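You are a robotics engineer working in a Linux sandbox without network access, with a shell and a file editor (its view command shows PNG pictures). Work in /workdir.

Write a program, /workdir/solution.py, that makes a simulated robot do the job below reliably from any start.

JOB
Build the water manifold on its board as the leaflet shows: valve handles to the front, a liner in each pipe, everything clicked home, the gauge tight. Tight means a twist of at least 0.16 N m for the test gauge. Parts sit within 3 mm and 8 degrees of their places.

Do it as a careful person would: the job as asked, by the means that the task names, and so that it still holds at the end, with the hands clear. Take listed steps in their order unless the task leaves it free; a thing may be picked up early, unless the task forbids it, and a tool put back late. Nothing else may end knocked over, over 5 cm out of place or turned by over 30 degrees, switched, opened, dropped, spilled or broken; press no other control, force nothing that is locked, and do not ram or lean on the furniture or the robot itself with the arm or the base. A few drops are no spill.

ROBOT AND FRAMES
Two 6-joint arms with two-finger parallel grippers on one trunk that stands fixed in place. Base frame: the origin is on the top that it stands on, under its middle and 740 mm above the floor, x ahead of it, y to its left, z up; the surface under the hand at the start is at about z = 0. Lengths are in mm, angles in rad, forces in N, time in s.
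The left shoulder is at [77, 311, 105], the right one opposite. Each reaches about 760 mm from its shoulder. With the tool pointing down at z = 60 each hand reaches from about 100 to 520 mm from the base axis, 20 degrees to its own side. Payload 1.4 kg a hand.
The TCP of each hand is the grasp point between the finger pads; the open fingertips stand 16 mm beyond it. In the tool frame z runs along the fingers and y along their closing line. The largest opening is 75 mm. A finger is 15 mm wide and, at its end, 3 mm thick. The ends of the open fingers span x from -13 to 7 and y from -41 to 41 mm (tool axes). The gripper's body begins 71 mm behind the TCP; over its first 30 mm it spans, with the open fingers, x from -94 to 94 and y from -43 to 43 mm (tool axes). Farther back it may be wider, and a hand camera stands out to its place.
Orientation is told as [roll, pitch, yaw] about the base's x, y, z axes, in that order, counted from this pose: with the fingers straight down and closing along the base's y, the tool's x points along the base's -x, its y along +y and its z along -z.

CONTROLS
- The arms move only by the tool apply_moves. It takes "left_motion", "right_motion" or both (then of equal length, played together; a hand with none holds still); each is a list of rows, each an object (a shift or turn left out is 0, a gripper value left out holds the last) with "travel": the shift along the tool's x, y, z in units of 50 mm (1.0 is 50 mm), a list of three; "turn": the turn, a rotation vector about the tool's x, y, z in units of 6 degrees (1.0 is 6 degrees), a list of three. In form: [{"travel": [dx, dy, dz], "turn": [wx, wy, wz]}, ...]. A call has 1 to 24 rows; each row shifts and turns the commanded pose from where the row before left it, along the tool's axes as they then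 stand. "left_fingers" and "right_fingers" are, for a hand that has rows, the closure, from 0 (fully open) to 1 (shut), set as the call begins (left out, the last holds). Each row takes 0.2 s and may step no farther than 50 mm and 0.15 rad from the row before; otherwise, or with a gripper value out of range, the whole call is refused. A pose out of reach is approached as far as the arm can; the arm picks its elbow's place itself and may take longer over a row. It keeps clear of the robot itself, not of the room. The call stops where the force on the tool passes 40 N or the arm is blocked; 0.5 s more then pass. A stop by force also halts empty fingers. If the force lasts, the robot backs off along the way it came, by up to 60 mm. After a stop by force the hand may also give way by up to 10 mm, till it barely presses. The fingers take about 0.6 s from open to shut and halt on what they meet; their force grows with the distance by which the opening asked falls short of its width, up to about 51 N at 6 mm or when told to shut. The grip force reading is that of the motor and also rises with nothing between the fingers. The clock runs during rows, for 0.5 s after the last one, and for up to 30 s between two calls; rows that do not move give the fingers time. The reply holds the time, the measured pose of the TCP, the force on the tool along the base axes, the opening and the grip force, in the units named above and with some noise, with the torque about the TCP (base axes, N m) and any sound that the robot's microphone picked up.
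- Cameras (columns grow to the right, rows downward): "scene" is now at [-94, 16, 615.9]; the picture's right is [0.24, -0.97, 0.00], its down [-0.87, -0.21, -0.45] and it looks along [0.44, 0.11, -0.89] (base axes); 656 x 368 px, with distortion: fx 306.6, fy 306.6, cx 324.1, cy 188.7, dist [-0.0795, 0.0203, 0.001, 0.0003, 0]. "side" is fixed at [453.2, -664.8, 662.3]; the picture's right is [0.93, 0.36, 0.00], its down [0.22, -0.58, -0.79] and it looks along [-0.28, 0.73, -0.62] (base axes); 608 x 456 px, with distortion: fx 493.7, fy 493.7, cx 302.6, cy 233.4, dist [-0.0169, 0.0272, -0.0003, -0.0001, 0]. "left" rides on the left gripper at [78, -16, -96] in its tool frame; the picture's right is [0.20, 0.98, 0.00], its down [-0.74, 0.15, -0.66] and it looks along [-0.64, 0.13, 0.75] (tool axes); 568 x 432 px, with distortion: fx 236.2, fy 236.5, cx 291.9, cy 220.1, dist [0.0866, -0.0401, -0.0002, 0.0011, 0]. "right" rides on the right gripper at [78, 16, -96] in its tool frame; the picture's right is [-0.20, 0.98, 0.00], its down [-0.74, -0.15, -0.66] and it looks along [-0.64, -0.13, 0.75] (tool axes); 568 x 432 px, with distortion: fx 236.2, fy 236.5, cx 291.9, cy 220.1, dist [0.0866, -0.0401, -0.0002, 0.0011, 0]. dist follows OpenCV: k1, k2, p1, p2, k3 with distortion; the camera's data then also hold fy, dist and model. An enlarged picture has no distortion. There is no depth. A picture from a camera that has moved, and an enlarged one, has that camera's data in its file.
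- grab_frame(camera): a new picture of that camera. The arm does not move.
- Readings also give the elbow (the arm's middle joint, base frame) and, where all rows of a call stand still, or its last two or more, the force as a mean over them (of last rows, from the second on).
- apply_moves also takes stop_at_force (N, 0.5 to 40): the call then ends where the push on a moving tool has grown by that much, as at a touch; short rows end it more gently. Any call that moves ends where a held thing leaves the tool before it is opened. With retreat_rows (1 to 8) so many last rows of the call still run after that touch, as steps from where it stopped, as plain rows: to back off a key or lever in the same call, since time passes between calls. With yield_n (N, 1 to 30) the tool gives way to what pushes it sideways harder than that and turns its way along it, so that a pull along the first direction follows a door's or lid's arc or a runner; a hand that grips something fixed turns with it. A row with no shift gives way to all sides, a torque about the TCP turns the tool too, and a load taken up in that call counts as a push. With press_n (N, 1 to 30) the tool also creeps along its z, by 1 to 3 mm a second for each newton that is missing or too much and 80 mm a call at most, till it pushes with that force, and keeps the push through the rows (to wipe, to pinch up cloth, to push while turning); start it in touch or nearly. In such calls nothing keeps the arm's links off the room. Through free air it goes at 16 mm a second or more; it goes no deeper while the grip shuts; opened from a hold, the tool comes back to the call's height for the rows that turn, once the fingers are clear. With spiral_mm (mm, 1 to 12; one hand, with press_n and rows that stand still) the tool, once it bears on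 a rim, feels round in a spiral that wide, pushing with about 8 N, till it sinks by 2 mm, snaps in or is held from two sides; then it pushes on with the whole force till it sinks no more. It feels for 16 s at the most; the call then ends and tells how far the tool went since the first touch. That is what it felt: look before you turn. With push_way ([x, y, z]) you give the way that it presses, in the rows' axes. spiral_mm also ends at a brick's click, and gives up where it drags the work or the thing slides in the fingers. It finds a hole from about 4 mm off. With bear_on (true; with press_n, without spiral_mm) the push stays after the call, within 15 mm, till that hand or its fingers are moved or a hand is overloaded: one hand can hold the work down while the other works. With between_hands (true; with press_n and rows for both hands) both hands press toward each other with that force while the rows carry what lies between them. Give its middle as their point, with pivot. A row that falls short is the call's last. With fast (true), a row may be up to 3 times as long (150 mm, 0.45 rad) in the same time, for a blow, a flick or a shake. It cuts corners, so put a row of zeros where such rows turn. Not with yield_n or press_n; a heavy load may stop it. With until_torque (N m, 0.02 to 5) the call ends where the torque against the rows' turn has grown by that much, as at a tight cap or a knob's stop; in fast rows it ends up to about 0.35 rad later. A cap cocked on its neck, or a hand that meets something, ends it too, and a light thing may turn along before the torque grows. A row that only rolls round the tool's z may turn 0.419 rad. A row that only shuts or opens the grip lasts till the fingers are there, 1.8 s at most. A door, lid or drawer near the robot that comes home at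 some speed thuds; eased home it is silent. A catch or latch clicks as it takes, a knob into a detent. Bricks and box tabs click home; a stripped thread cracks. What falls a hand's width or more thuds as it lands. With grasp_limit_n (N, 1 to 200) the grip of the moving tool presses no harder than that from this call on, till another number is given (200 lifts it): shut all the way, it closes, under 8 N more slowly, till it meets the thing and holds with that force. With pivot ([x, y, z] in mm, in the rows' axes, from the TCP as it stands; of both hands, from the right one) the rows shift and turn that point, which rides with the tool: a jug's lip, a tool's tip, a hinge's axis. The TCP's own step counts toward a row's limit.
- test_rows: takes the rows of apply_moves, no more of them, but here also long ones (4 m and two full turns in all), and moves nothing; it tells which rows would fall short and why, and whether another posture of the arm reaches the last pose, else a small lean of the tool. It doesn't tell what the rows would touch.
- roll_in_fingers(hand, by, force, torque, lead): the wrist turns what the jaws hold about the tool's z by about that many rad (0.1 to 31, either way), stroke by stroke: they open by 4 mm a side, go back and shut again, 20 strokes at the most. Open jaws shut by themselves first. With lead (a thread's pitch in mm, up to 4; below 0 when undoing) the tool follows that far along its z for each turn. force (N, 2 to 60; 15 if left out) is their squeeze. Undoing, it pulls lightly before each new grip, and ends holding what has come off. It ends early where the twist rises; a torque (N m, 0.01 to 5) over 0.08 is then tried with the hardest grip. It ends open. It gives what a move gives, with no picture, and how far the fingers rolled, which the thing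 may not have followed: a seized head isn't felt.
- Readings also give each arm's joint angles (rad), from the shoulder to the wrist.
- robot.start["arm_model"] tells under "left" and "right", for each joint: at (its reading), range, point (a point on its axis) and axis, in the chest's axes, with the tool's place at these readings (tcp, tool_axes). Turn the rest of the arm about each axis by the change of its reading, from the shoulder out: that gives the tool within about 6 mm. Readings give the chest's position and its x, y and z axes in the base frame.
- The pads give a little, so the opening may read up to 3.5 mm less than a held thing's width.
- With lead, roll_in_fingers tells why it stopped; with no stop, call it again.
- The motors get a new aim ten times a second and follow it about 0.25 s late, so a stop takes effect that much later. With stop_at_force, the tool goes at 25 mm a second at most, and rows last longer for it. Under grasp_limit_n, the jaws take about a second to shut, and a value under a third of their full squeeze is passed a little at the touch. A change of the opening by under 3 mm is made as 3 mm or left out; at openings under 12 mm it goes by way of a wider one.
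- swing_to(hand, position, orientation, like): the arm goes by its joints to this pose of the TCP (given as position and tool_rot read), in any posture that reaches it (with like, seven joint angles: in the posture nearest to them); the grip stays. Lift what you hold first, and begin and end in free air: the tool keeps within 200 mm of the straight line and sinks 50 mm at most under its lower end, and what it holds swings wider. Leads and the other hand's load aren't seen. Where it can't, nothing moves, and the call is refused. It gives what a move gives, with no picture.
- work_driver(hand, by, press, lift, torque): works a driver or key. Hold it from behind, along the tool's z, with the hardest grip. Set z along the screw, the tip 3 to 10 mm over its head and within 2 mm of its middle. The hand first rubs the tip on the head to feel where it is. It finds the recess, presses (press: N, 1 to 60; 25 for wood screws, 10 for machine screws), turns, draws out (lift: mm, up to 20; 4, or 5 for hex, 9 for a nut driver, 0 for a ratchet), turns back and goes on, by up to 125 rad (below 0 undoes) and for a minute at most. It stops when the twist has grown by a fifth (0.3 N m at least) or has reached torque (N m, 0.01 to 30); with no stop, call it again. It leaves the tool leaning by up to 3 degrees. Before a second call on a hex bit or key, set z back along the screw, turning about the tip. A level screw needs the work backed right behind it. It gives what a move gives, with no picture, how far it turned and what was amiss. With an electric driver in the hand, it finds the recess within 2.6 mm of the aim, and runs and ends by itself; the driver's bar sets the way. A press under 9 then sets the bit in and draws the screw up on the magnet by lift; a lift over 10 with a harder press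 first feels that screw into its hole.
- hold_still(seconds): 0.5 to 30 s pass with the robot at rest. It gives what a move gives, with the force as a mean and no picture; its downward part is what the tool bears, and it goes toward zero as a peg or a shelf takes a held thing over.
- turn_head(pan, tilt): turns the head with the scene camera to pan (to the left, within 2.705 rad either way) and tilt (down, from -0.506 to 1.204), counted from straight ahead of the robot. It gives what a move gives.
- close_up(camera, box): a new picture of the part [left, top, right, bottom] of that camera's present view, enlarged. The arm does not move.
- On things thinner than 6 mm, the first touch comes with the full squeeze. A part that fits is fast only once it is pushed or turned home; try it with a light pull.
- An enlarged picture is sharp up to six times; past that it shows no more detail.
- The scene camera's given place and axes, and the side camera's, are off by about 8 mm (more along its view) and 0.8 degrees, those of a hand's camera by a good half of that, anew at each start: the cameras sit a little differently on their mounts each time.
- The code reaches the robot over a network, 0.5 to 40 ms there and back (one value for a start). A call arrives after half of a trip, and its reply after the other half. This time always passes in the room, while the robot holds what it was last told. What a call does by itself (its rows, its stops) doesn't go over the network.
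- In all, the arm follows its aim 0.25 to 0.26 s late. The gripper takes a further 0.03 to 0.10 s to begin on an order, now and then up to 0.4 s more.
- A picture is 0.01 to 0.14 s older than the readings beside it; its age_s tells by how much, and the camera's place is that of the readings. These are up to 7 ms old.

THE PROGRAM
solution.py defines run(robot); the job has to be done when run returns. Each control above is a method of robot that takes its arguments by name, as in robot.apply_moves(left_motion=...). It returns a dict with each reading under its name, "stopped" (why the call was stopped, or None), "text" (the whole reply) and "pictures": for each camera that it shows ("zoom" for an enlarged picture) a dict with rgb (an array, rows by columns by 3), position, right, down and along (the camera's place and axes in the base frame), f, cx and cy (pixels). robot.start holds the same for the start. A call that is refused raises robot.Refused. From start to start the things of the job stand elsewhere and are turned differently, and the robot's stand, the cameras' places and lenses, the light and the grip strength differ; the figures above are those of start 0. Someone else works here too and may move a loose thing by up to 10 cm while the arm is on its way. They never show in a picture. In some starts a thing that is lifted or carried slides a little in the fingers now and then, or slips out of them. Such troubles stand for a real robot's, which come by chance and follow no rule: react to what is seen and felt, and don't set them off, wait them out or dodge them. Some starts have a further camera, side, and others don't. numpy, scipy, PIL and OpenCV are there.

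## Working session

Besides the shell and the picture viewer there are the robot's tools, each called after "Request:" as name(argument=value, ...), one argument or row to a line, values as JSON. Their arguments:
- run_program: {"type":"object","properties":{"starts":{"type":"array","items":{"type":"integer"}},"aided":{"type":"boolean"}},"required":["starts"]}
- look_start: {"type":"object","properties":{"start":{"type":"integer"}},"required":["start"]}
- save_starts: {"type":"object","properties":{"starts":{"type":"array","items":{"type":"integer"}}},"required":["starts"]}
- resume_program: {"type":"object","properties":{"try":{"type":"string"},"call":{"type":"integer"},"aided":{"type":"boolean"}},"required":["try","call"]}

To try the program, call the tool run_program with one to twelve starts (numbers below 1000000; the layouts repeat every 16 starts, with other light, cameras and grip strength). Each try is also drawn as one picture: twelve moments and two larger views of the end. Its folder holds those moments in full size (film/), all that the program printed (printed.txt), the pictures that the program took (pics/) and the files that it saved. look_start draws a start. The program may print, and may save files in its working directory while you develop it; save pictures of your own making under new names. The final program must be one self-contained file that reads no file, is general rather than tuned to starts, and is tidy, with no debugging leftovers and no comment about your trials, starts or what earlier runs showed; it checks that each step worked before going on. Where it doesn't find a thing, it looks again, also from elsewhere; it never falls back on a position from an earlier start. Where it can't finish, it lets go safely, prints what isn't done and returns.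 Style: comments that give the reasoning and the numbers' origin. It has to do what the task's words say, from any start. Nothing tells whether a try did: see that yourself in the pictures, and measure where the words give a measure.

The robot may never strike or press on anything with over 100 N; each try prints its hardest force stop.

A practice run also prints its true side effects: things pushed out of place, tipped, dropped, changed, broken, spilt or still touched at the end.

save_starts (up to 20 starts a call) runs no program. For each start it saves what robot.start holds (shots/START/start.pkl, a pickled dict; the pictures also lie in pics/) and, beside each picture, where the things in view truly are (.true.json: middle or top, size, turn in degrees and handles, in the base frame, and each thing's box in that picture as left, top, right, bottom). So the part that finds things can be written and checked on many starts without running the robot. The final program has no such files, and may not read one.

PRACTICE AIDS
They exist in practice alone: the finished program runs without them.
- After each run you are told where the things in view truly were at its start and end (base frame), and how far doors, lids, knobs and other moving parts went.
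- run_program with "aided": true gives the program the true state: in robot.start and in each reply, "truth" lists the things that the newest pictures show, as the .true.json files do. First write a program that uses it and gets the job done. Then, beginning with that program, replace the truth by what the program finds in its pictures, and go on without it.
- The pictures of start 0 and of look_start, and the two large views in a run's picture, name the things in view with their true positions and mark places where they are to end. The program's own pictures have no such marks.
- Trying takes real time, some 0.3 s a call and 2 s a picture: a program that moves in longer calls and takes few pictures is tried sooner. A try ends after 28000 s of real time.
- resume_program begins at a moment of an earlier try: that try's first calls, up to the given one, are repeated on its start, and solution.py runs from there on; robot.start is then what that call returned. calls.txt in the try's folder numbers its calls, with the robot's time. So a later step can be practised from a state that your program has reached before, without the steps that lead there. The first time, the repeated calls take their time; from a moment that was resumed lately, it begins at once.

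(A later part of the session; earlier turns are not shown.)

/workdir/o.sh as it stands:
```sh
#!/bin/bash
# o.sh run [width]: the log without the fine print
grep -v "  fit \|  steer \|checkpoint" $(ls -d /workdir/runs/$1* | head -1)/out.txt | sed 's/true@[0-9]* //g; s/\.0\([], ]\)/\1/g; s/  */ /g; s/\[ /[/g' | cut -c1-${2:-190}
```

```bash
cd /workdir && cat src/g_find.py src/e_room.py
```

```text
# ---------------------------------------------------------------------------------------------
# Finding things
# ---------------------------------------------------------------------------------------------

def kind_of(name):
    return name.split()[-1]


def around(point, reach):
    return point[0] - reach, point[0] + reach, point[1] - reach, point[1] + reach


class Finder:
    # Grid step and headings to try. The fixtures face the robot; loose things may lie anyhow.
    GRIDS = {
        'board': (8, np.arange(-20, 21, 2.5)), 'leaflet': (9, np.arange(-36, 37, 3)),
        'rack': (5, np.arange(-20, 21, 4)), 'bar': (6, np.arange(-180, 180, 3)),
        'clamp': (3, np.arange(0, 180, 10)), 'valve': (3, np.arange(0, 360, 60)),
        'gauge': (3, [0]), 'cap': (2.5, [0]), 'pipe': (2.5, [0]), 'liner': (2, [0]),
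    }
    LOOSE = ['bar', 'first clamp', 'second clamp'] + [f'{c} {kind}' for kind in ('valve', 'cap') for c in OUTLETS]

    def __init__(self, rig):
        self.rig, self.world = rig, rig.world
        shapes = {'board': board_shape(), 'leaflet': leaflet_shape(), 'bar': bar_shape(),
                  'pipe rack': rack_shape('wood', 20, 24), 'liner rack': rack_shape('brown', 17, 14),
                  'gauge': gauge_shape(), 'holder': holder_shape(),
                  'first clamp': clamp_shape(), 'second clamp': clamp_shape()}
        for colour in OUTLETS:
            shapes.update({colour + ' valve': valve_shape(colour), colour + ' pipe': pipe_shape(colour),
                           colour + ' liner': liner_shape(), colour + ' cap': cap_shape(colour)})
        for name, shape in shapes.items():
            self.world.add(name, shape)

    def known(self, name):
        return self.world.things[name].parent is not None

    def free_spot(self, name, pose):
        """Whether a thing could be at this pose without being inside another."""
        world, frames = self.world, self.world.frames()
        middle = carry(pose, world.things[name].shape.middle()[None])
        for other, shape, at, _ in world.screens(frames):
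            point = carry(inverse(at), middle)[0]
            if other != name and any(np.all(s.planes[:, :3] @ point + s.planes[:, 3] < 0) for s in shape.solids):
                return False
        return True

    def turn_to_handle(self, view, name, frames):
        """The turn about a valve's axis after which its handle meets most of its colour."""
        pose, camera = frames[name][0], frames[view.camera + ' camera'][0]
        *body, ring = self.world.things[name].shape.solids[:4]
        turns = spin(2, np.arange(0, 360, 3) * DEG)
        # Points toward the outer face; the inner one mirrors the brass.
        handle = np.array([(HANDLE_X - 1, y, z) for y in range(-7, 8, 2) for z in range(26, 60, 4)])
        points = carry(turns, handle).reshape(-1, 3)
        eye = (inverse(pose) @ camera)[:3, 3]
        # The ring and the leaflet may have the same colour; what is before them tells nothing either.
        beyond = 3 * points - 2 * eye
        blind = np.any([ring.hides(eye, beyond, 1)] + [solid.hides(eye, points, 0) for solid in body], 0)
        for other, shape, at, grow in self.world.screens(frames, view.camera):
            if other != name:
                ends = beyond if other == 'leaflet' else points
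                blind |= shape.hides((inverse(at) @ camera)[:3, 3], carry(inverse(at) @ pose, ends), grow)
        pixels = view.pixels(carry(inverse(camera) @ pose, points))
        tint = view.look_up(view.colour_maps(1), list(COLOURS).index(name.split()[0]), pixels)
        scores = ((tint - 0.4) * ~blind).reshape(len(turns), -1).sum(1)
        return turns[sum(np.roll(scores, k) for k in range(-2, 3)).argmax()]

    def try_pose(self, name, view, parent, pose, spread):
        self.world.put(name, parent, pose, spread)
        if parent in SIDE:
            self.loosen(name, 3)
        return self.world.fit(view, [name])

    def choose(self, name, guesses, least=0.0):
        """Fits each guess (view, parent, pose, spread) and keeps the best, if it is good."""
        world, thing = self.world, self.world.things[name]
        best = None
        for view, parent, pose, spread in guesses:
            match = self.try_pose(name, view, parent, pose, spread)
            if kind_of(name) == 'valve' and parent == 'table' and match.good(name):
                turn = self.turn_to_handle(view, name, world.frames(match.state))
                pose = pose @ spin(2, match.state[thing.slot][5]) @ turn
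                match = self.try_pose(name, view, parent, pose, (*spread[:5], 0.06))
            there = match.good(name) or (parent in SIDE and match.sound(name))
            if there and match.merit(name) > least and self.free_spot(name, world.frames(match.state)[name][0]):
                best, least = (match, parent, pose), match.merit(name)
        thing.parent = None
        if best:
            thing.parent, thing.pose = best[1:]
            world.accept(best[0])
        return bool(best)

    def search(self, name, views, region):
        """Looks for a thing that stands somewhere in a region (x0, x1, y0, y1) of the table."""
        step, yaws = self.GRIDS[kind_of(name)]
        self.world.things[name].parent = None
        x, y = np.meshgrid(np.arange(*region[:2], step), np.arange(*region[2:], step))
        places = np.c_[x.ravel(), y.ravel(), np.full(x.size, GAUGE_REST * (name == 'gauge'))]
        turns = spin(2, np.array(yaws) * DEG)
        found = [(score, view, pose) for view in views
                 for score, pose in self.world.scan(view, self.world.things[name].shape, places, turns, step, 5)
                 if self.free_spot(name, pose)]
        found.sort(key=lambda entry: -entry[0])
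        # The place is left wide open, so that it does not pull on the camera's errors.
        spread = (4 * step, 4 * step, 0.1, 0.002, 0.002, (yaws[1] - yaws[0]) * DEG if len(yaws) > 1 else 0)
        return self.choose(name, [(view, 'table', pose, spread) for score, view, pose in found[:4]
                                  if score > 0.75 * found[0][0]])

    def share_in(self, view, name, frames):
        camera = frames[view.camera + ' camera'][0]
        return view.shows(carry(inverse(camera) @ frames[name][0], self.world.skin(name))).mean()

    def in_sight(self, view, wanted=None):
        """The wanted thing, and those known that a view shows large enough to be told from chance edges."""
        world, frames = self.world, self.world.frames()
        eye = frames[view.camera + ' camera'][0][:3, 3]
        return [name for name, thing in world.things.items() if name == wanted or (
                name in frames and thing.slot and thing.parent not in SIDE and name not in ('leaflet', 'holder')
                and self.share_in(view, name, frames) > 0.1
                and view.focal[0] * np.ptp(thing.shape.corners(), axis=0).max()
                > 28 * length(carry(frames[name][0], thing.shape.middle()[None])[0] - eye))]

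    def settle(self, view, names, again=True):
        """Fixes the camera by these things together. Returns those that are where they were thought."""
        dropped = []
        for _ in range(3):
            if not names:
                break
            match = self.world.fit(view, names)
            sound = [name for name in names if match.sound(name)]
            amiss = [name for name in names if name not in sound and match.shown[name] > 0.12]
            if sound and not amiss:
                if match.strain > 7:
                    break
                self.world.accept(match)
                # With the camera fixed, things that stand a little off are easier to find.
                return sound + self.settle(view, dropped * again, False)
            names, dropped = sound, dropped + amiss
        return []

    def fit_fingers(self, view):
        """The fingers, which always show, tell how the camera sits on the hand."""
        names = [f'{view.camera} finger {sign}' for sign in (-1, 1)]
        match = self.world.fit(view, names)
        if all(match.good(name) for name in names):
            self.world.accept(match)

    def find_board(self):
        for pan in (None, 0.0, 0.6, -0.6):
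            if pan is not None:
                self.rig.call('turn_head', pan=pan, tilt=0.95)
            if self.search('board', [self.rig.view('scene')], (120, 460, -450, 450)):
                return
        raise Trouble('the board is not to be seen')

    def tiles(self):
        """The head camera's view of the job's area, and enlarged pictures that cover it."""
        rig, middle = self.rig, self.world.pose('board')[1, 3]
        rig.call('turn_head', pan=float(np.arctan2(middle, 400)), tilt=0.95)
        whole = rig.view('scene')
        self.settle(whole, ['board'])
        tile = np.array([(x, y, z) for x in (-130, 130) for y in (-200, 200) for z in (0, 60)], float)
        tiles = [rig.close_up('scene', tile + [x, middle + y, 0]) for y in (0, 360, -360) for x in (170, 390)]
        for view in tiles[:2]:
            self.settle(view, ['board'])
        return whole, tiles

    def table_area(self):
        middle = self.world.pose('board')[1, 3]
        return 20, 560, middle - 580, middle + 580

    def fill_racks(self, tiles):
        """Finds each colour's pipe. The liners are all alike, and are looked at as they are taken."""
        spread = (0.6, 0.6, 0.3, 0.012, 0.012, 0)     # they have play in their holes
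        for colour, hole in zip(OUTLETS, RACK_HOLES):
            self.world.put(colour + ' liner', 'liner rack', shift(0, hole, LINER_REST), spread)
        frames = self.world.frames()
        view = max(tiles, key=lambda tile: self.share_in(tile, 'pipe rack', frames))
        for colour in sorted(OUTLETS, key='white'.__eq__):
            holes = [shift(0, hole, PIPE_REST) for hole in RACK_HOLES]
            self.choose(colour + ' pipe', [(view, 'pipe rack', pose, spread) for pose in holes
                                           if self.free_spot(colour + ' pipe', frames['pipe rack'][0] @ pose)])

    def survey(self):
        """Finds everything with the head camera, while the arms are out of its way."""
        world = self.world
        for hand in SIDE:
            self.fit_fingers(self.rig.view(hand, self.rig.robot.start['pictures'][hand]))
            self.rig.park(hand)
        self.find_board()
        whole, tiles = self.tiles()
        middle = world.pose('board')[1, 3]
        self.search('leaflet', [whole], (330, 560, middle - 200, middle + 200))
        self.search('bar', [whole], (100, 520, middle - 250, middle + 250))
        for name in ['pipe rack', 'liner rack', 'gauge'] + self.LOOSE[1:]:
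            self.search(name, tiles, self.table_area())
        if self.known('gauge'):
            world.put('holder', 'table', shift(*world.pose('gauge')[:2, 3]), np.zeros(6))
        if self.known('pipe rack') and self.known('liner rack'):
            self.fill_racks(tiles)
        # From so far off, the models' errors alone misplace a thing by some millimetres.
        for name, thing in world.things.items():
            if thing.parent == 'table' and name != 'board':
                world.doubt(thing.slot, (2, 2, 0, 0, 0, 0.005))

    def look_again(self, name):
        """Looks for a lost thing with the head camera, and for the other loose things with it."""
        for hand in SIDE:
            self.rig.park(hand)
        whole, tiles = self.tiles()
        for other in {name, *self.LOOSE}:
            if not self.known(other):
                self.search(other, [whole] if other == 'bar' else tiles, self.table_area())

    def spot(self, hand, name):
        """Takes a close look at a part before it is picked up, and at what stands next to it."""
        world = self.world
        view, place = self.rig.view(hand), world.pose(name)[:3, 3]
        loose = [other for other in self.in_sight(view, name) if other in self.LOOSE and world.things[other].parent == 'table']
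        for other in loose:
            world.doubt(world.things[other].slot, (1, 1, 0, 0, 0, 0.1 * (kind_of(other) == 'valve')))
        sound = self.settle(view, self.in_sight(view, name))
        if name not in loose:
            rack = world.things[name].parent
            if name not in sound and kind_of(rack) == 'rack':
                world.doubt(world.things[rack].slot, (3, 6, 0, 0, 0, 0.02))
                sound = self.settle(view, [other for other in self.in_sight(view, name) if rack in (other, world.things[other].parent)])
            return name in sound
        for other in loose:
            was = world.pose(other)[:3, 3]
            if other == name or (other not in sound and length(was - place) < 110):
                self.search(other, [view], around(was, 25)) or self.search(other, [view], around(was, 130))
        return self.known(name)

    def loosen(self, name, by):
        """A held part may shift and swivel in the plane of the fingers, hardly across it."""
        world, thing = self.world, self.world.things[name]
        # A liner hangs by its thin flange, which lets it rock every way.
        turns = (0.04, 0.06, 0.04) if kind_of(name) == 'liner' else (0.004, 0.03, 0.004)
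        pads = shift(GRIPS[kind_of(name)].pad[0], 0, GRIPS[kind_of(name)].pad[1])
        moves = twist_map(inverse(thing.pose) @ pads) * [1, 0.15, 1, *turns] * by
        world.cover[thing.slot, thing.slot] += moves @ moves.T
        world.doubt(thing.slot, (0, 0, 0, 0, 0, 0.03 * by * (kind_of(name) == 'valve')))

    def shake(self, name):
        """Valves and pipes have a degree or so of play in their seats, and lean anew when touched."""
        if kind_of(name) in ('valve', 'pipe'):
            play = 0.012 if kind_of(name) == 'pipe' else 0.005
            self.world.doubt(self.world.things[name].slot, (0, 0, 0, play, play, 0))

    def held(self, view, name):
        """Finds a part in the fingers, where it may have slid and swivelled. Tells whether it was seen."""
        world, thing, hand = self.world, self.world.things[name], view.camera
        self.loosen(name, 0.7)
        match = world.fit(view, [name])
        if match.sound(name) and match.edges[name] > 0.72 and match.strain < 3.5:
            world.accept(match)
            return True
        kept = world.state.copy(), world.cover.copy(), thing.pose
        tool, point = world.pose(hand), np.array(GRIPS[kind_of(name)].point, float)
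        was = inverse(tool) @ world.pose(name)
        x, z = np.meshgrid(np.arange(-24, 17, 2.0), np.arange(-12, 33, 2.0))
        places = carry(tool, np.c_[x.ravel(), 0 * x.ravel() + carry(was, point[None])[0, 1], z.ravel()])
        turns = tool @ spin(1, np.arange(-48, 49, 4) * DEG) @ was
        turns[:, :3, 3] = -turns[:, :3, :3] @ point
        poses = [was] + [inverse(tool) @ pose for _, pose in world.scan(view, thing.shape, places, turns, 2, 3)]
        # Another pose has to fit clearly better than the one that is known.
        least = match.merit(name) + 0.1 if match.sound(name) else 0.0
        if self.choose(name, [(view, hand, pose, np.zeros(6)) for pose in poses], least):
            return True
        (world.state, world.cover, thing.pose), thing.parent = kept, hand
        if match.sound(name):
            world.accept(match)
        return match.sound(name)

    def close_up(self, camera, name, margin, below=0):
        """An enlarged picture of a thing, with a margin round it and so much more of what is under it."""
        corners = carry(self.world.pose(name), self.world.things[name].shape.corners())
        box = margin * np.array([(x, y, z) for x in (-1, 1) for y in (-1, 1) for z in (-1 - below / margin, 1)])
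        return self.rig.close_up(camera, (corners[:, None] + box).reshape(-1, 3))

    def sight(self, hand, name, close):
        """Looks at a held part together with the things under it. Tells whether both were seen."""
        view = self.close_up(hand, name, 8, 22) if close else self.rig.view(hand)
        return all([self.settle(view, self.in_sight(view)), self.held(view, name)])

    def cross_check(self, name):
        """A hand's camera judges distance poorly; the head's sees a held part from another side."""
        self.world.doubt(self.world.slots['scene camera'], (1.5, 1.5, 1.5, 0.002, 0.002, 0.002))
        view = self.close_up('scene', name, 8, 60)
        if self.settle(view, self.in_sight(view)):
            self.loosen(name, 0.4)
            self.settle(view, [name])

# ---------------------------------------------------------------------------------------------
# Keeping clear of things
# ---------------------------------------------------------------------------------------------

class Room:
    """The height of all that stands on the table, as one arm has to keep clear of it."""
    CELL = 2.0
    CORNER = np.array([-560.0, -1000.0])
    WIDENINGS = np.array([0, 2, 4, 6, 10, 14, 20, 28])
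    LOOSE_TOP = 66.0    # of the tallest loose thing, which someone may have put anywhere

    def __init__(self, world, hand, without=()):
        self.world, self.hand = world, hand
        frames = world.frames()
        solids = [carry(frames[name][0], solid.corners) for name, thing in world.things.items()
                  if name in frames and name not in without and thing.parent != hand for solid in thing.shape.solids]
        for arm in SIDE:
            poses = links(arm, world.true_posture(arm))
            solids += [carry(poses[link], shape.corners()) for link, shape in world.body[arm]
                       if link == 0 or arm not in (hand, *without)]
        # The head's mast with its foot.
        solids += [56 * circle(12) + [0, 0, 70], np.array([(x, y, 900.0) for x in (-220, 25) for y in (-35, 35)])]
        heights = np.zeros((1000, 600), np.float32)
        for corners in sorted(solids, key=lambda c: c[:, 2].max()):
            outline = cv2.convexHull(np.int32((corners[:, :2] - self.CORNER) / self.CELL * 16))
            cv2.fillConvexPoly(heights, outline, float(corners[:, 2].max()), shift=4)
        # Beyond the job's own area there is the wall ahead, and higher furniture to the sides.
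        x, y = (self.CORNER[i] + self.CELL * np.arange(n) for i, n in enumerate(heights.shape[::-1]))
        aside = abs(y - frames['board'][0][1, 3]) > 590
        heights[aside] = np.maximum(heights[aside], 230)
        heights[:, x > 600] = 900
        layers = [heights]
        for more in np.diff(self.WIDENINGS):
            size = int(2 * more / self.CELL) + 1
            layers.append(cv2.dilate(layers[-1], cv2.getStructuringElement(cv2.MORPH_ELLIPSE, (size, size))))
        self.heights = np.stack(layers, -1).reshape(-1, len(layers))

    def gaps(self, points, floor=0.0):
        """How far points are from anything, up to the last widening; below 0 inside it."""
        cell = np.clip(np.rint((points[..., :2] - self.CORNER) / self.CELL).astype(int), 0, [599, 999])
        cell = cell[..., 1] * 600 + cell[..., 0]
        gaps = np.full(cell.shape, float(self.WIDENINGS[-1]))
        near = points[..., 2] < self.heights[cell, -1] + self.WIDENINGS[-1]
        gaps[near] = np.minimum(points[near][:, 2:] - self.heights[cell[near]], self.WIDENINGS + 1).max(-1)
        return np.minimum(gaps, points[..., 2] - floor)

    def clearance(self, q, opening, load=None, floor=0.0):
        """For each true posture, the least gap at the fingertips and that at all the rest.

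        The load is a held shape with its pose in the tool; it counts with the fingertips.
        """
        poses = links(self.hand, q)
        fingers = np.vstack([self.world.things[f'{self.hand} finger {sign}'].shape.skin(9)
                             + [0, sign * opening / 2, 0] for sign in (-1, 1)])
        tips = fingers[fingers[:, 2] > -16]
        if load:
            tips = np.vstack([tips, carry(load[1], load[0].skin(12))])
        rest = [carry(poses[6], fingers[fingers[:, 2] <= -16])]
        rest += [carry(poses[link], shape.skin(16 if link == 6 else 26))
                 for link, shape in self.world.body[self.hand] if link > 2]
        tips, rest = carry(poses[6], tips), np.concatenate(rest, 1)
        gaps = self.gaps(rest, floor).min(1)
        # The hand against its own upper arm, taken as a rod of 45 mm radius.
        own = carry(inverse(poses[1]), np.concatenate([tips[:, ::3], rest[:, ::3]], 1))
        own[..., 2] -= np.clip(own[..., 2], 0, 264)
        gaps = np.minimum(gaps, length(own).min(1) - 45)
        for link, shape in self.world.body[self.hand][:2]:
            points = carry(poses[link], shape.skin(26))
            away = length(points[..., :2] - arm_base(self.hand)[:2, 3]) > 95
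            gaps = np.minimum(gaps, self.gaps(points).min(1, where=away, initial=99))
        return self.gaps(tips, floor).min(1), gaps

    def route(self, start, goal, opening, load=None):
        """Postures that lead from start to goal in straight joint moves, or None.

        A moving arm strays by a centimetre or so, hence 18 mm of room, less only near the ends.
        """
        def gap(q):
            return np.minimum(*self.clearance(q, opening, load, self.LOOSE_TOP))

        ends = np.array([start, goal])
        end_points, end_gaps = tool_pose(self.hand, ends)[:, :3, 3], gap(ends)

        def free(a, b):
            q = np.linspace(a, b, int(abs(b - a).max() / 0.025) + 2)
            from_ends = length(tool_pose(self.hand, q)[:, None, :3, 3] - end_points)
            return np.all(gap(q) >= np.minimum(18, (end_gaps - 2.5 + 0.2 * from_ends).min(1)))

        if free(start, goal):
            return [goal]
        random = self.world.random
        for stray in (0.15, 0.3, 0.6):
            # Leaning the upper arm back and opening the elbow and the wrist all raise the hand.
            nodes = start + np.clip(random.uniform(-0.5, 1.5, (60, 1)), 0, 1) * (goal - start)
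            nodes += stray * (random.normal(size=(60, 6)) * 0.6 - np.array([0, 1, 0.5, 0.7, 0, 0]) * random.uniform(0, 2, (60, 1)))
            nodes = np.vstack([ends, nodes[(joint_room(nodes) > 0.05) & (abs(nodes[:, 4] - np.pi / 2) < 1.3) & (gap(nodes) >= 20)]])
            costs = length((nodes[:, None] - nodes) * [1, 1, 1, 0.6, 0.5, 0.3]) + 0.05
            checked = set()
            for _ in range(80):
                before = dijkstra(costs, indices=1, return_predecessors=True)[1]
                if before[0] < 0:
                    break
                path = [0]
                while path[-1] != 1:
                    path.append(before[path[-1]])
                for leg in zip(path, path[1:]):
                    if leg not in checked and not free(*nodes[list(leg)]):
                        costs[leg] = costs[leg[::-1]] = 0
                        break
                    checked.add(leg)
                else:
                    return list(nodes[path[1:]])
        return None
```

Request:
resume_program(
  try="028_start0",
  call=535,
  aided=true,
)

```text
start 0: the program ran to its end; ended at 932 s after 198 calls; force stops 0; side effects: none; picture: runs/030_start0/film.png
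truly, at the start (base frame, mm): brass manifold bar middle [364.0, 159.0, 26.0], turned -93.0 degrees; pipe liner middle [285.0, -127.0, 18.0], turned -90.0 degrees; pipe liner middle [285.0, -169.0, 18.0], turned -90.0 degrees; pipe liner middle [285.0, -211.0, 18.0], turned -90.0 degrees; pipe liner middle [285.0, -253.0, 18.0], turned -90.0 degrees; saddle clamp middle [401.0, 497.0, 9.0], turned -92.0 degrees; saddle clamp middle [385.0, 432.0, 9.0], turned -81.0 degrees; test gauge middle [390.0, 565.0, 31.0], turned -90.0 degrees; red ball valve middle [264.0, 380.0, 33.0], turned -116.0 degrees; blue ball valve middle [109.0, 454.0, 33.0], turned -70.0 degrees; white ball valve middle [277.0, 471.0, 33.0], turned -81.0 degrees; orange ball valve middle [161.0, 371.0, 33.0], turned -114.0 degrees; red pipe length middle [360.0, -169.0, 48.0], turned -90.0 degrees; blue pipe length middle [360.0, -253.0, 48.0], turned -90.0 degrees; white pipe length middle [360.0, -127.0, 48.0], turned -90.0 degrees; orange pipe length middle [360.0, -211.0, 48.0], turned -90.0 degrees
truly, at the end (base frame, mm): brass manifold bar middle [255.0, 145.0, 56.0], turned -90.0 degrees; pipe liner middle [255.0, 197.0, 182.0], turned -45.0 degrees; pipe liner middle [255.0, 141.0, 182.0], turned -59.0 degrees; pipe liner middle [255.0, 84.0, 182.0], turned -46.0 degrees; pipe liner middle [255.0, 29.0, 182.0], turned -44.0 degrees; saddle clamp middle [255.0, 308.0, 65.0], turned -90.0 degrees; saddle clamp middle [255.0, -18.0, 65.0], turned -90.0 degrees; test gauge middle [255.0, 257.0, 81.0], turned -166.0 degrees; red ball valve middle [249.0, 197.0, 94.0], turned -91.0 degrees; blue ball valve middle [249.0, 141.0, 94.0], turned -89.0 degrees; white ball valve middle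 [249.0, 85.0, 94.0], turned -91.0 degrees; orange ball valve middle [249.0, 29.0, 94.0], turned -89.0 degrees; red pipe length middle [255.0, 197.0, 148.0], turned -45.0 degrees; blue pipe length middle [255.0, 141.0, 148.0], turned -44.0 degrees; white pipe length middle [255.0, 85.0, 148.0], turned -60.0 degrees; orange pipe length middle [255.0, 29.0, 148.0], turned -44.0 degrees
```

```bash
cd /workdir && ./o.sh 030 170 | grep -v " push " | head -120; grep " push " runs/030*/out.txt | sed 's/  */ /g' | cut -c1-100 | head -50
```

```text
535 711 aim ('white pipe', np.float64(0.25), 0)
537 715 sight off [4.6 -0.2 46.4 40.6 -99.7 -11.4] hold [0.2 1. -1.2 -0.2 3.2 -0. ] [257, 84, 229] yaw -46 tilt 10 z [218, 241] est [263.3 79.7 228.7]
537 715 aim ('white pipe', np.float64(0.75), 0)
541 719 sight off [0.3 1.7 22.2 57. 9.1 -12.3] hold [-0.5 1.4 -0.6 3.3 2.5 -1. ] [253, 83, 205] yaw -45 tilt 4 z [195, 216] est [259.7 78.1 204.7]
542 719 cross off [-0.2 1.7 22.5 58.7 1.8 -12.8] [253, 83, 205] yaw -45 tilt 4 z [195, 216] est [259.7 78.1 204.7] [255, 84, 148] yaw -60 tilt 1 z [106, 191] est [260.3 7
542 719 aim ('white pipe', np.float64(0.75), 0)
547 724 sight off [1. 0.4 8.6 19.1 20.1 -1.3] hold [-1. 1.3 -0.4 3.6 2.8 -1.2] [255, 84, 192] yaw -45 tilt 2 z [182, 202] est [261. 78.2 190.8]
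548 725 lowered off [1.2 0.9 5.7 15.7 7.9 1. ]
553 729 HOME white liner off [0.2 -0.3 -0.1 0.3 7. 0. ] [255, 84, 182] yaw -46 tilt 0 z [172, 192] est [260.6 77.4 182.3]
553 729 plan orange liner right 1.88 pitch 25 orange pipe [285, -253, 18] yaw -90 tilt 0 z [8, 28] est [287.5 -259.4 18. ]
555 733 plan orange liner right 1.87 pitch 25 orange pipe [285, -253, 18] yaw -90 tilt 0 z [8, 28] est [287.7 -259.7 18. ]
564 742 picked orange liner width 13.3 hold [0.3 2.5 0.4 7. 2.2 0. ]
566 746 sight off [-1.8 -0.2 45.4 10.1 -51.9 -5.3] hold [0.1 2.5 0.1 6.8 3.5 0. ] [254, 29, 228] yaw -45 tilt 2 z [218, 238] est [260.6 23.7 227.7]
568 748 sight off [0.3 2.1 20.8 -0.2 1.6 -0.5] hold [-0.1 2.6 0.5 7.1 2.9 -0. ] [253, 31, 204] yaw -44 tilt 1 z [194, 214] est [259.8 25.5 203.3]
569 748 cross off [-0.1 2. 21.1 -0.3 4.6 -0.4] [253, 31, 204] yaw -44 tilt 1 z [194, 214] est [259.6 25.5 203.3] [255, 30, 148] yaw -44 tilt 1 z [106, 190] est [260.2 23.
577 755 sight off [0.3 -0.3 10.2 -6.4 -6. -2. ] hold [-0. 2.5 0.5 6.9 2.6 -0. ] [255, 30, 193] yaw -45 tilt 1 z [183, 203] est [261.4 24.1 192.5]
578 756 lowered off [0.9 -0.8 6.8 -2.6 -5.8 -6.2]
583 760 HOME orange liner off [0.1 0.1 0.1 -1.5 3.9 0. ] [255, 30, 182] yaw -44 tilt 0 z [172, 192] est [260.1 23.1 182.5]
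583 760 plan red cap right 5.45 pitch 45 red pipe 
585 765 plan red cap right 5.22 pitch 45 red pipe 
592 773 picked red cap width 23.5 hold [-1.4 0.7 0.4 0.1 0.7 0. ]
594 778 sight off [-5.8 -1.7 44.4 24.8 36.7 -12.2] hold [-3.1 1. -4.1 1.1 2.8 0. ] 
598 782 sight off [1.3 0.8 27.5 -0.3 -4.4 0.7] hold [-2.7 0.9 -4. 0.9 2.3 0. ] 
599 782 cross off [1.4 0.6 27.5 1.2 -2.6 1.9] [255, 198, 148] yaw -45 tilt 1 z [106, 191] est [260.9 192. 147.9]
607 789 sight off [0.3 1.2 17.3 -6.7 -14.6 -0.3] hold [-2.8 1. -4. 0.9 2.3 0. ] 
610 794 lowered off [1.1 0.2 -2.3 -4.5 -5.9 -0.6]
614 797 >> apply_moves heard: snap
615 799 pressed 1
620 803 HOME red cap off [0.1 -0.1 -0.1 -9.7 -12.6 0. ] 
620 803 plan blue cap right 3.68 pitch 35 blue pipe 
622 808 plan blue cap right 3.75 pitch 35 blue pipe 
626 813 >> apply_moves right hand out of reach, approached as far as the arm can: row 1 (row 1: the arm would meet the robot's body; short by 3 mm and 0 rad)
633 819 picked blue cap width 23.6 hold [-1. -0.4 -2.4 0.5 -0.4 -0. ]
636 826 sight off [-4.3 4.8 57.2 29.4 -45.6 0.7] hold [0. 0.1 -2.6 1.6 -2.2 -0. ] 
636 826 aim ('blue pipe', np.float64(0.5), 0)
640 830 sight off [-0.9 -0.2 30.1 -28.4 29. 4. ] hold [-0.7 -1. 1.9 -0.5 0.3 -0. ] 
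641 830 cross off [-1. -0.3 30.5 -29. 31. 2.7] [255, 141, 148] yaw -44 tilt 0 z [106, 190] est [260.3 134.5 148. ]
649 838 sight off [1.1 0.2 13.9 4.1 -5.2 -0.2] hold [-0.2 -0.8 1.9 -0.5 0.2 -0. ] 
652 842 lowered off [1.6 1.5 1.2 12.1 -14.6 -2.8]
658 848 >> apply_moves heard: snap
659 850 pressed 1
664 855 HOME blue cap off [0.6 -0.2 0.5 -2.7 -9. 0. ] 
664 855 plan white cap right 2.29 pitch 25 white pipe 
666 859 plan white cap right 2.30 pitch 25 white pipe 
673 867 picked white cap width 24 hold [1.3 -0.3 1. -0.3 -0.1 -0. ]
675 871 sight off [2.7 -6.7 54.2 -1.2 -139. -6. ] hold [1.8 -0.4 0.6 -0.3 -0.3 -0. ] 
678 874 sight off [0.9 -1.9 24.8 -4.1 6.1 4.5] hold [1.7 -0.4 0.9 -0.3 -0.2 -0. ] 
679 874 cross off [-1.1 -2. 25.7 -4.4 12.6 3.9] [255, 85, 148] yaw -60 tilt 0 z [106, 190] est [260. 78.6 148.2]
683 878 sight off [3. -0.4 14.7 -1.4 1.5 1.6] hold [1.5 -0.4 0.9 -0.3 -0.2 -0. ] 
686 883 lowered off [3.5 -1.3 1.1 -0.3 -21.6 -1.9]
689 886 >> apply_moves heard: snap
690 887 pressed 1
695 891 HOME white cap off [0.1 0.1 0.4 -1.8 5.2 0. ] 
695 891 plan orange cap right 1.65 pitch 20 orange pipe 
697 894 plan orange cap right 1.49 pitch 20 orange pipe 
705 904 picked orange cap width 23.8 hold [0.9 2.6 1.7 0.4 -0. -0. ]
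705 904 aim ('orange pipe', np.float64(0.25), 0)
707 907 sight off [-4.7 0.6 54.5 185. -5.8 13.3] hold [1.1 2.7 1.3 -0. 0. -0. ] 
707 907 aim ('orange pipe', np.float64(0.0), 0)
710 909 sight off [1. 1.8 26.9 5.1 1.1 0.7] hold [1.1 2.8 1.5 0.2 -0. -0. ] 
711 909 cross off [0.7 0.1 27.7 4.6 0.9 -1.5] [255, 29, 148] yaw -44 tilt 0 z [106, 190] est [259.7 23. 148.2]
718 916 sight off [1. 1.6 13. -4.6 -2.9 1. ] hold [1.1 2.6 1.7 0.3 -0.2 -0. ] 
721 920 lowered off [0.2 1.6 1. 19.6 -2.2 0.2]
727 926 >> apply_moves heard: snap
728 927 pressed 1
733 932 HOME orange cap off [0.4 0.8 -0.2 6.8 -3.4 0. ] 
611 794 push [-2.7, -4.2, 0.3] [0.06, -0.03, -0.02] [-0.4 -2.4 -4. ]
612 796 push [1.4, 1.2, 8.0] [-0.04, 0.04, 0.0] [-0.8 -2.3 -5.6]
613 796 push [1.9, 4.6, 15.1] [-0.08, 0.08, 0.04] [-3.1 -3.6 -7.7]
614 797 push [1.3, 1.9, 17.6] [-0.03, 0.04, 0.05] [ -3.2 -4.3 -12.3]
615 799 push [-0.7, -4.1, -2.1] [0.02, -0.02, 0.05] [-1.1 -0.3 -4.4]
653 843 push [-1.9, -6.5, -0.5] [0.07, 0.04, 0.01] [-1.3 1. -0.1]
654 844 push [1.3, 3.5, 11.1] [-0.11, 0.04, 0.03] [-0.7 0.3 -1.1]
655 845 push [-1.9, -4.2, 9.3] [0.01, 0.02, -0.04] [-1.3 -1.1 -3.1]
656 846 push [-0.4, 2.4, 19.3] [-0.07, 0.05, -0.06] [-1.1 -2.2 -5. ]
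657 847 push [1.8, 0.2, 22.9] [0.04, 0.0, 0.09] [-4.2 -2. -7.7]
658 848 push [-1.1, -3.1, 22.1] [0.21, -0.05, 0.05] [ -3.3 -1.3 -13.7]
659 850 push [3.2, 6.9, 4.1] [-0.06, -0.03, 0.09] [-0. 1.9 -0. ]
687 884 push [2.5, 3.8, 7.0] [-0.05, 0.1, 0.01] [1.3 1.4 0.3]
688 885 push [0.2, 2.1, 9.5] [-0.03, 0.03, 0.01] [ 2.4 0.5 -0.8]
689 886 push [-1.2, -0.7, 11.7] [-0.08, 0.08, 0.03] [ 1.1 0. -2.8]
690 887 push [0.2, 0.3, 0.4] [-0.05, -0.01, -0.08] [ 2.6 0.8 -0.3]
722 921 push [-2.2, -2.4, 1.3] [0.04, -0.02, -0.05] [ 0.7 0.3 -0.1]
723 922 push [-0.6, -0.5, 8.2] [0.03, 0.04, 0.03] [ 0.4 0.5 -0.8]
724 923 push [0.0, -1.6, 12.3] [0.01, 0.04, 0.0] [ 0.6 0. -1.5]
725 924 push [-0.2, -0.5, 18.8] [0.0, 0.08, 0.04] [ 0.5 -0.3 -2.2]
726 925 push [-1.1, -0.8, 22.4] [0.01, 0.04, 0.01] [-0.7 -1.7 -4.9]
727 926 push [-2.1, -2.8, 22.7] [0.26, -0.01, 0.04] [-0.2 -1.3 -9.5]
728 927 push [-2.2, -3.6, -3.6] [0.07, -0.04, 0.01] [ 1.4 1. -0.7]
```

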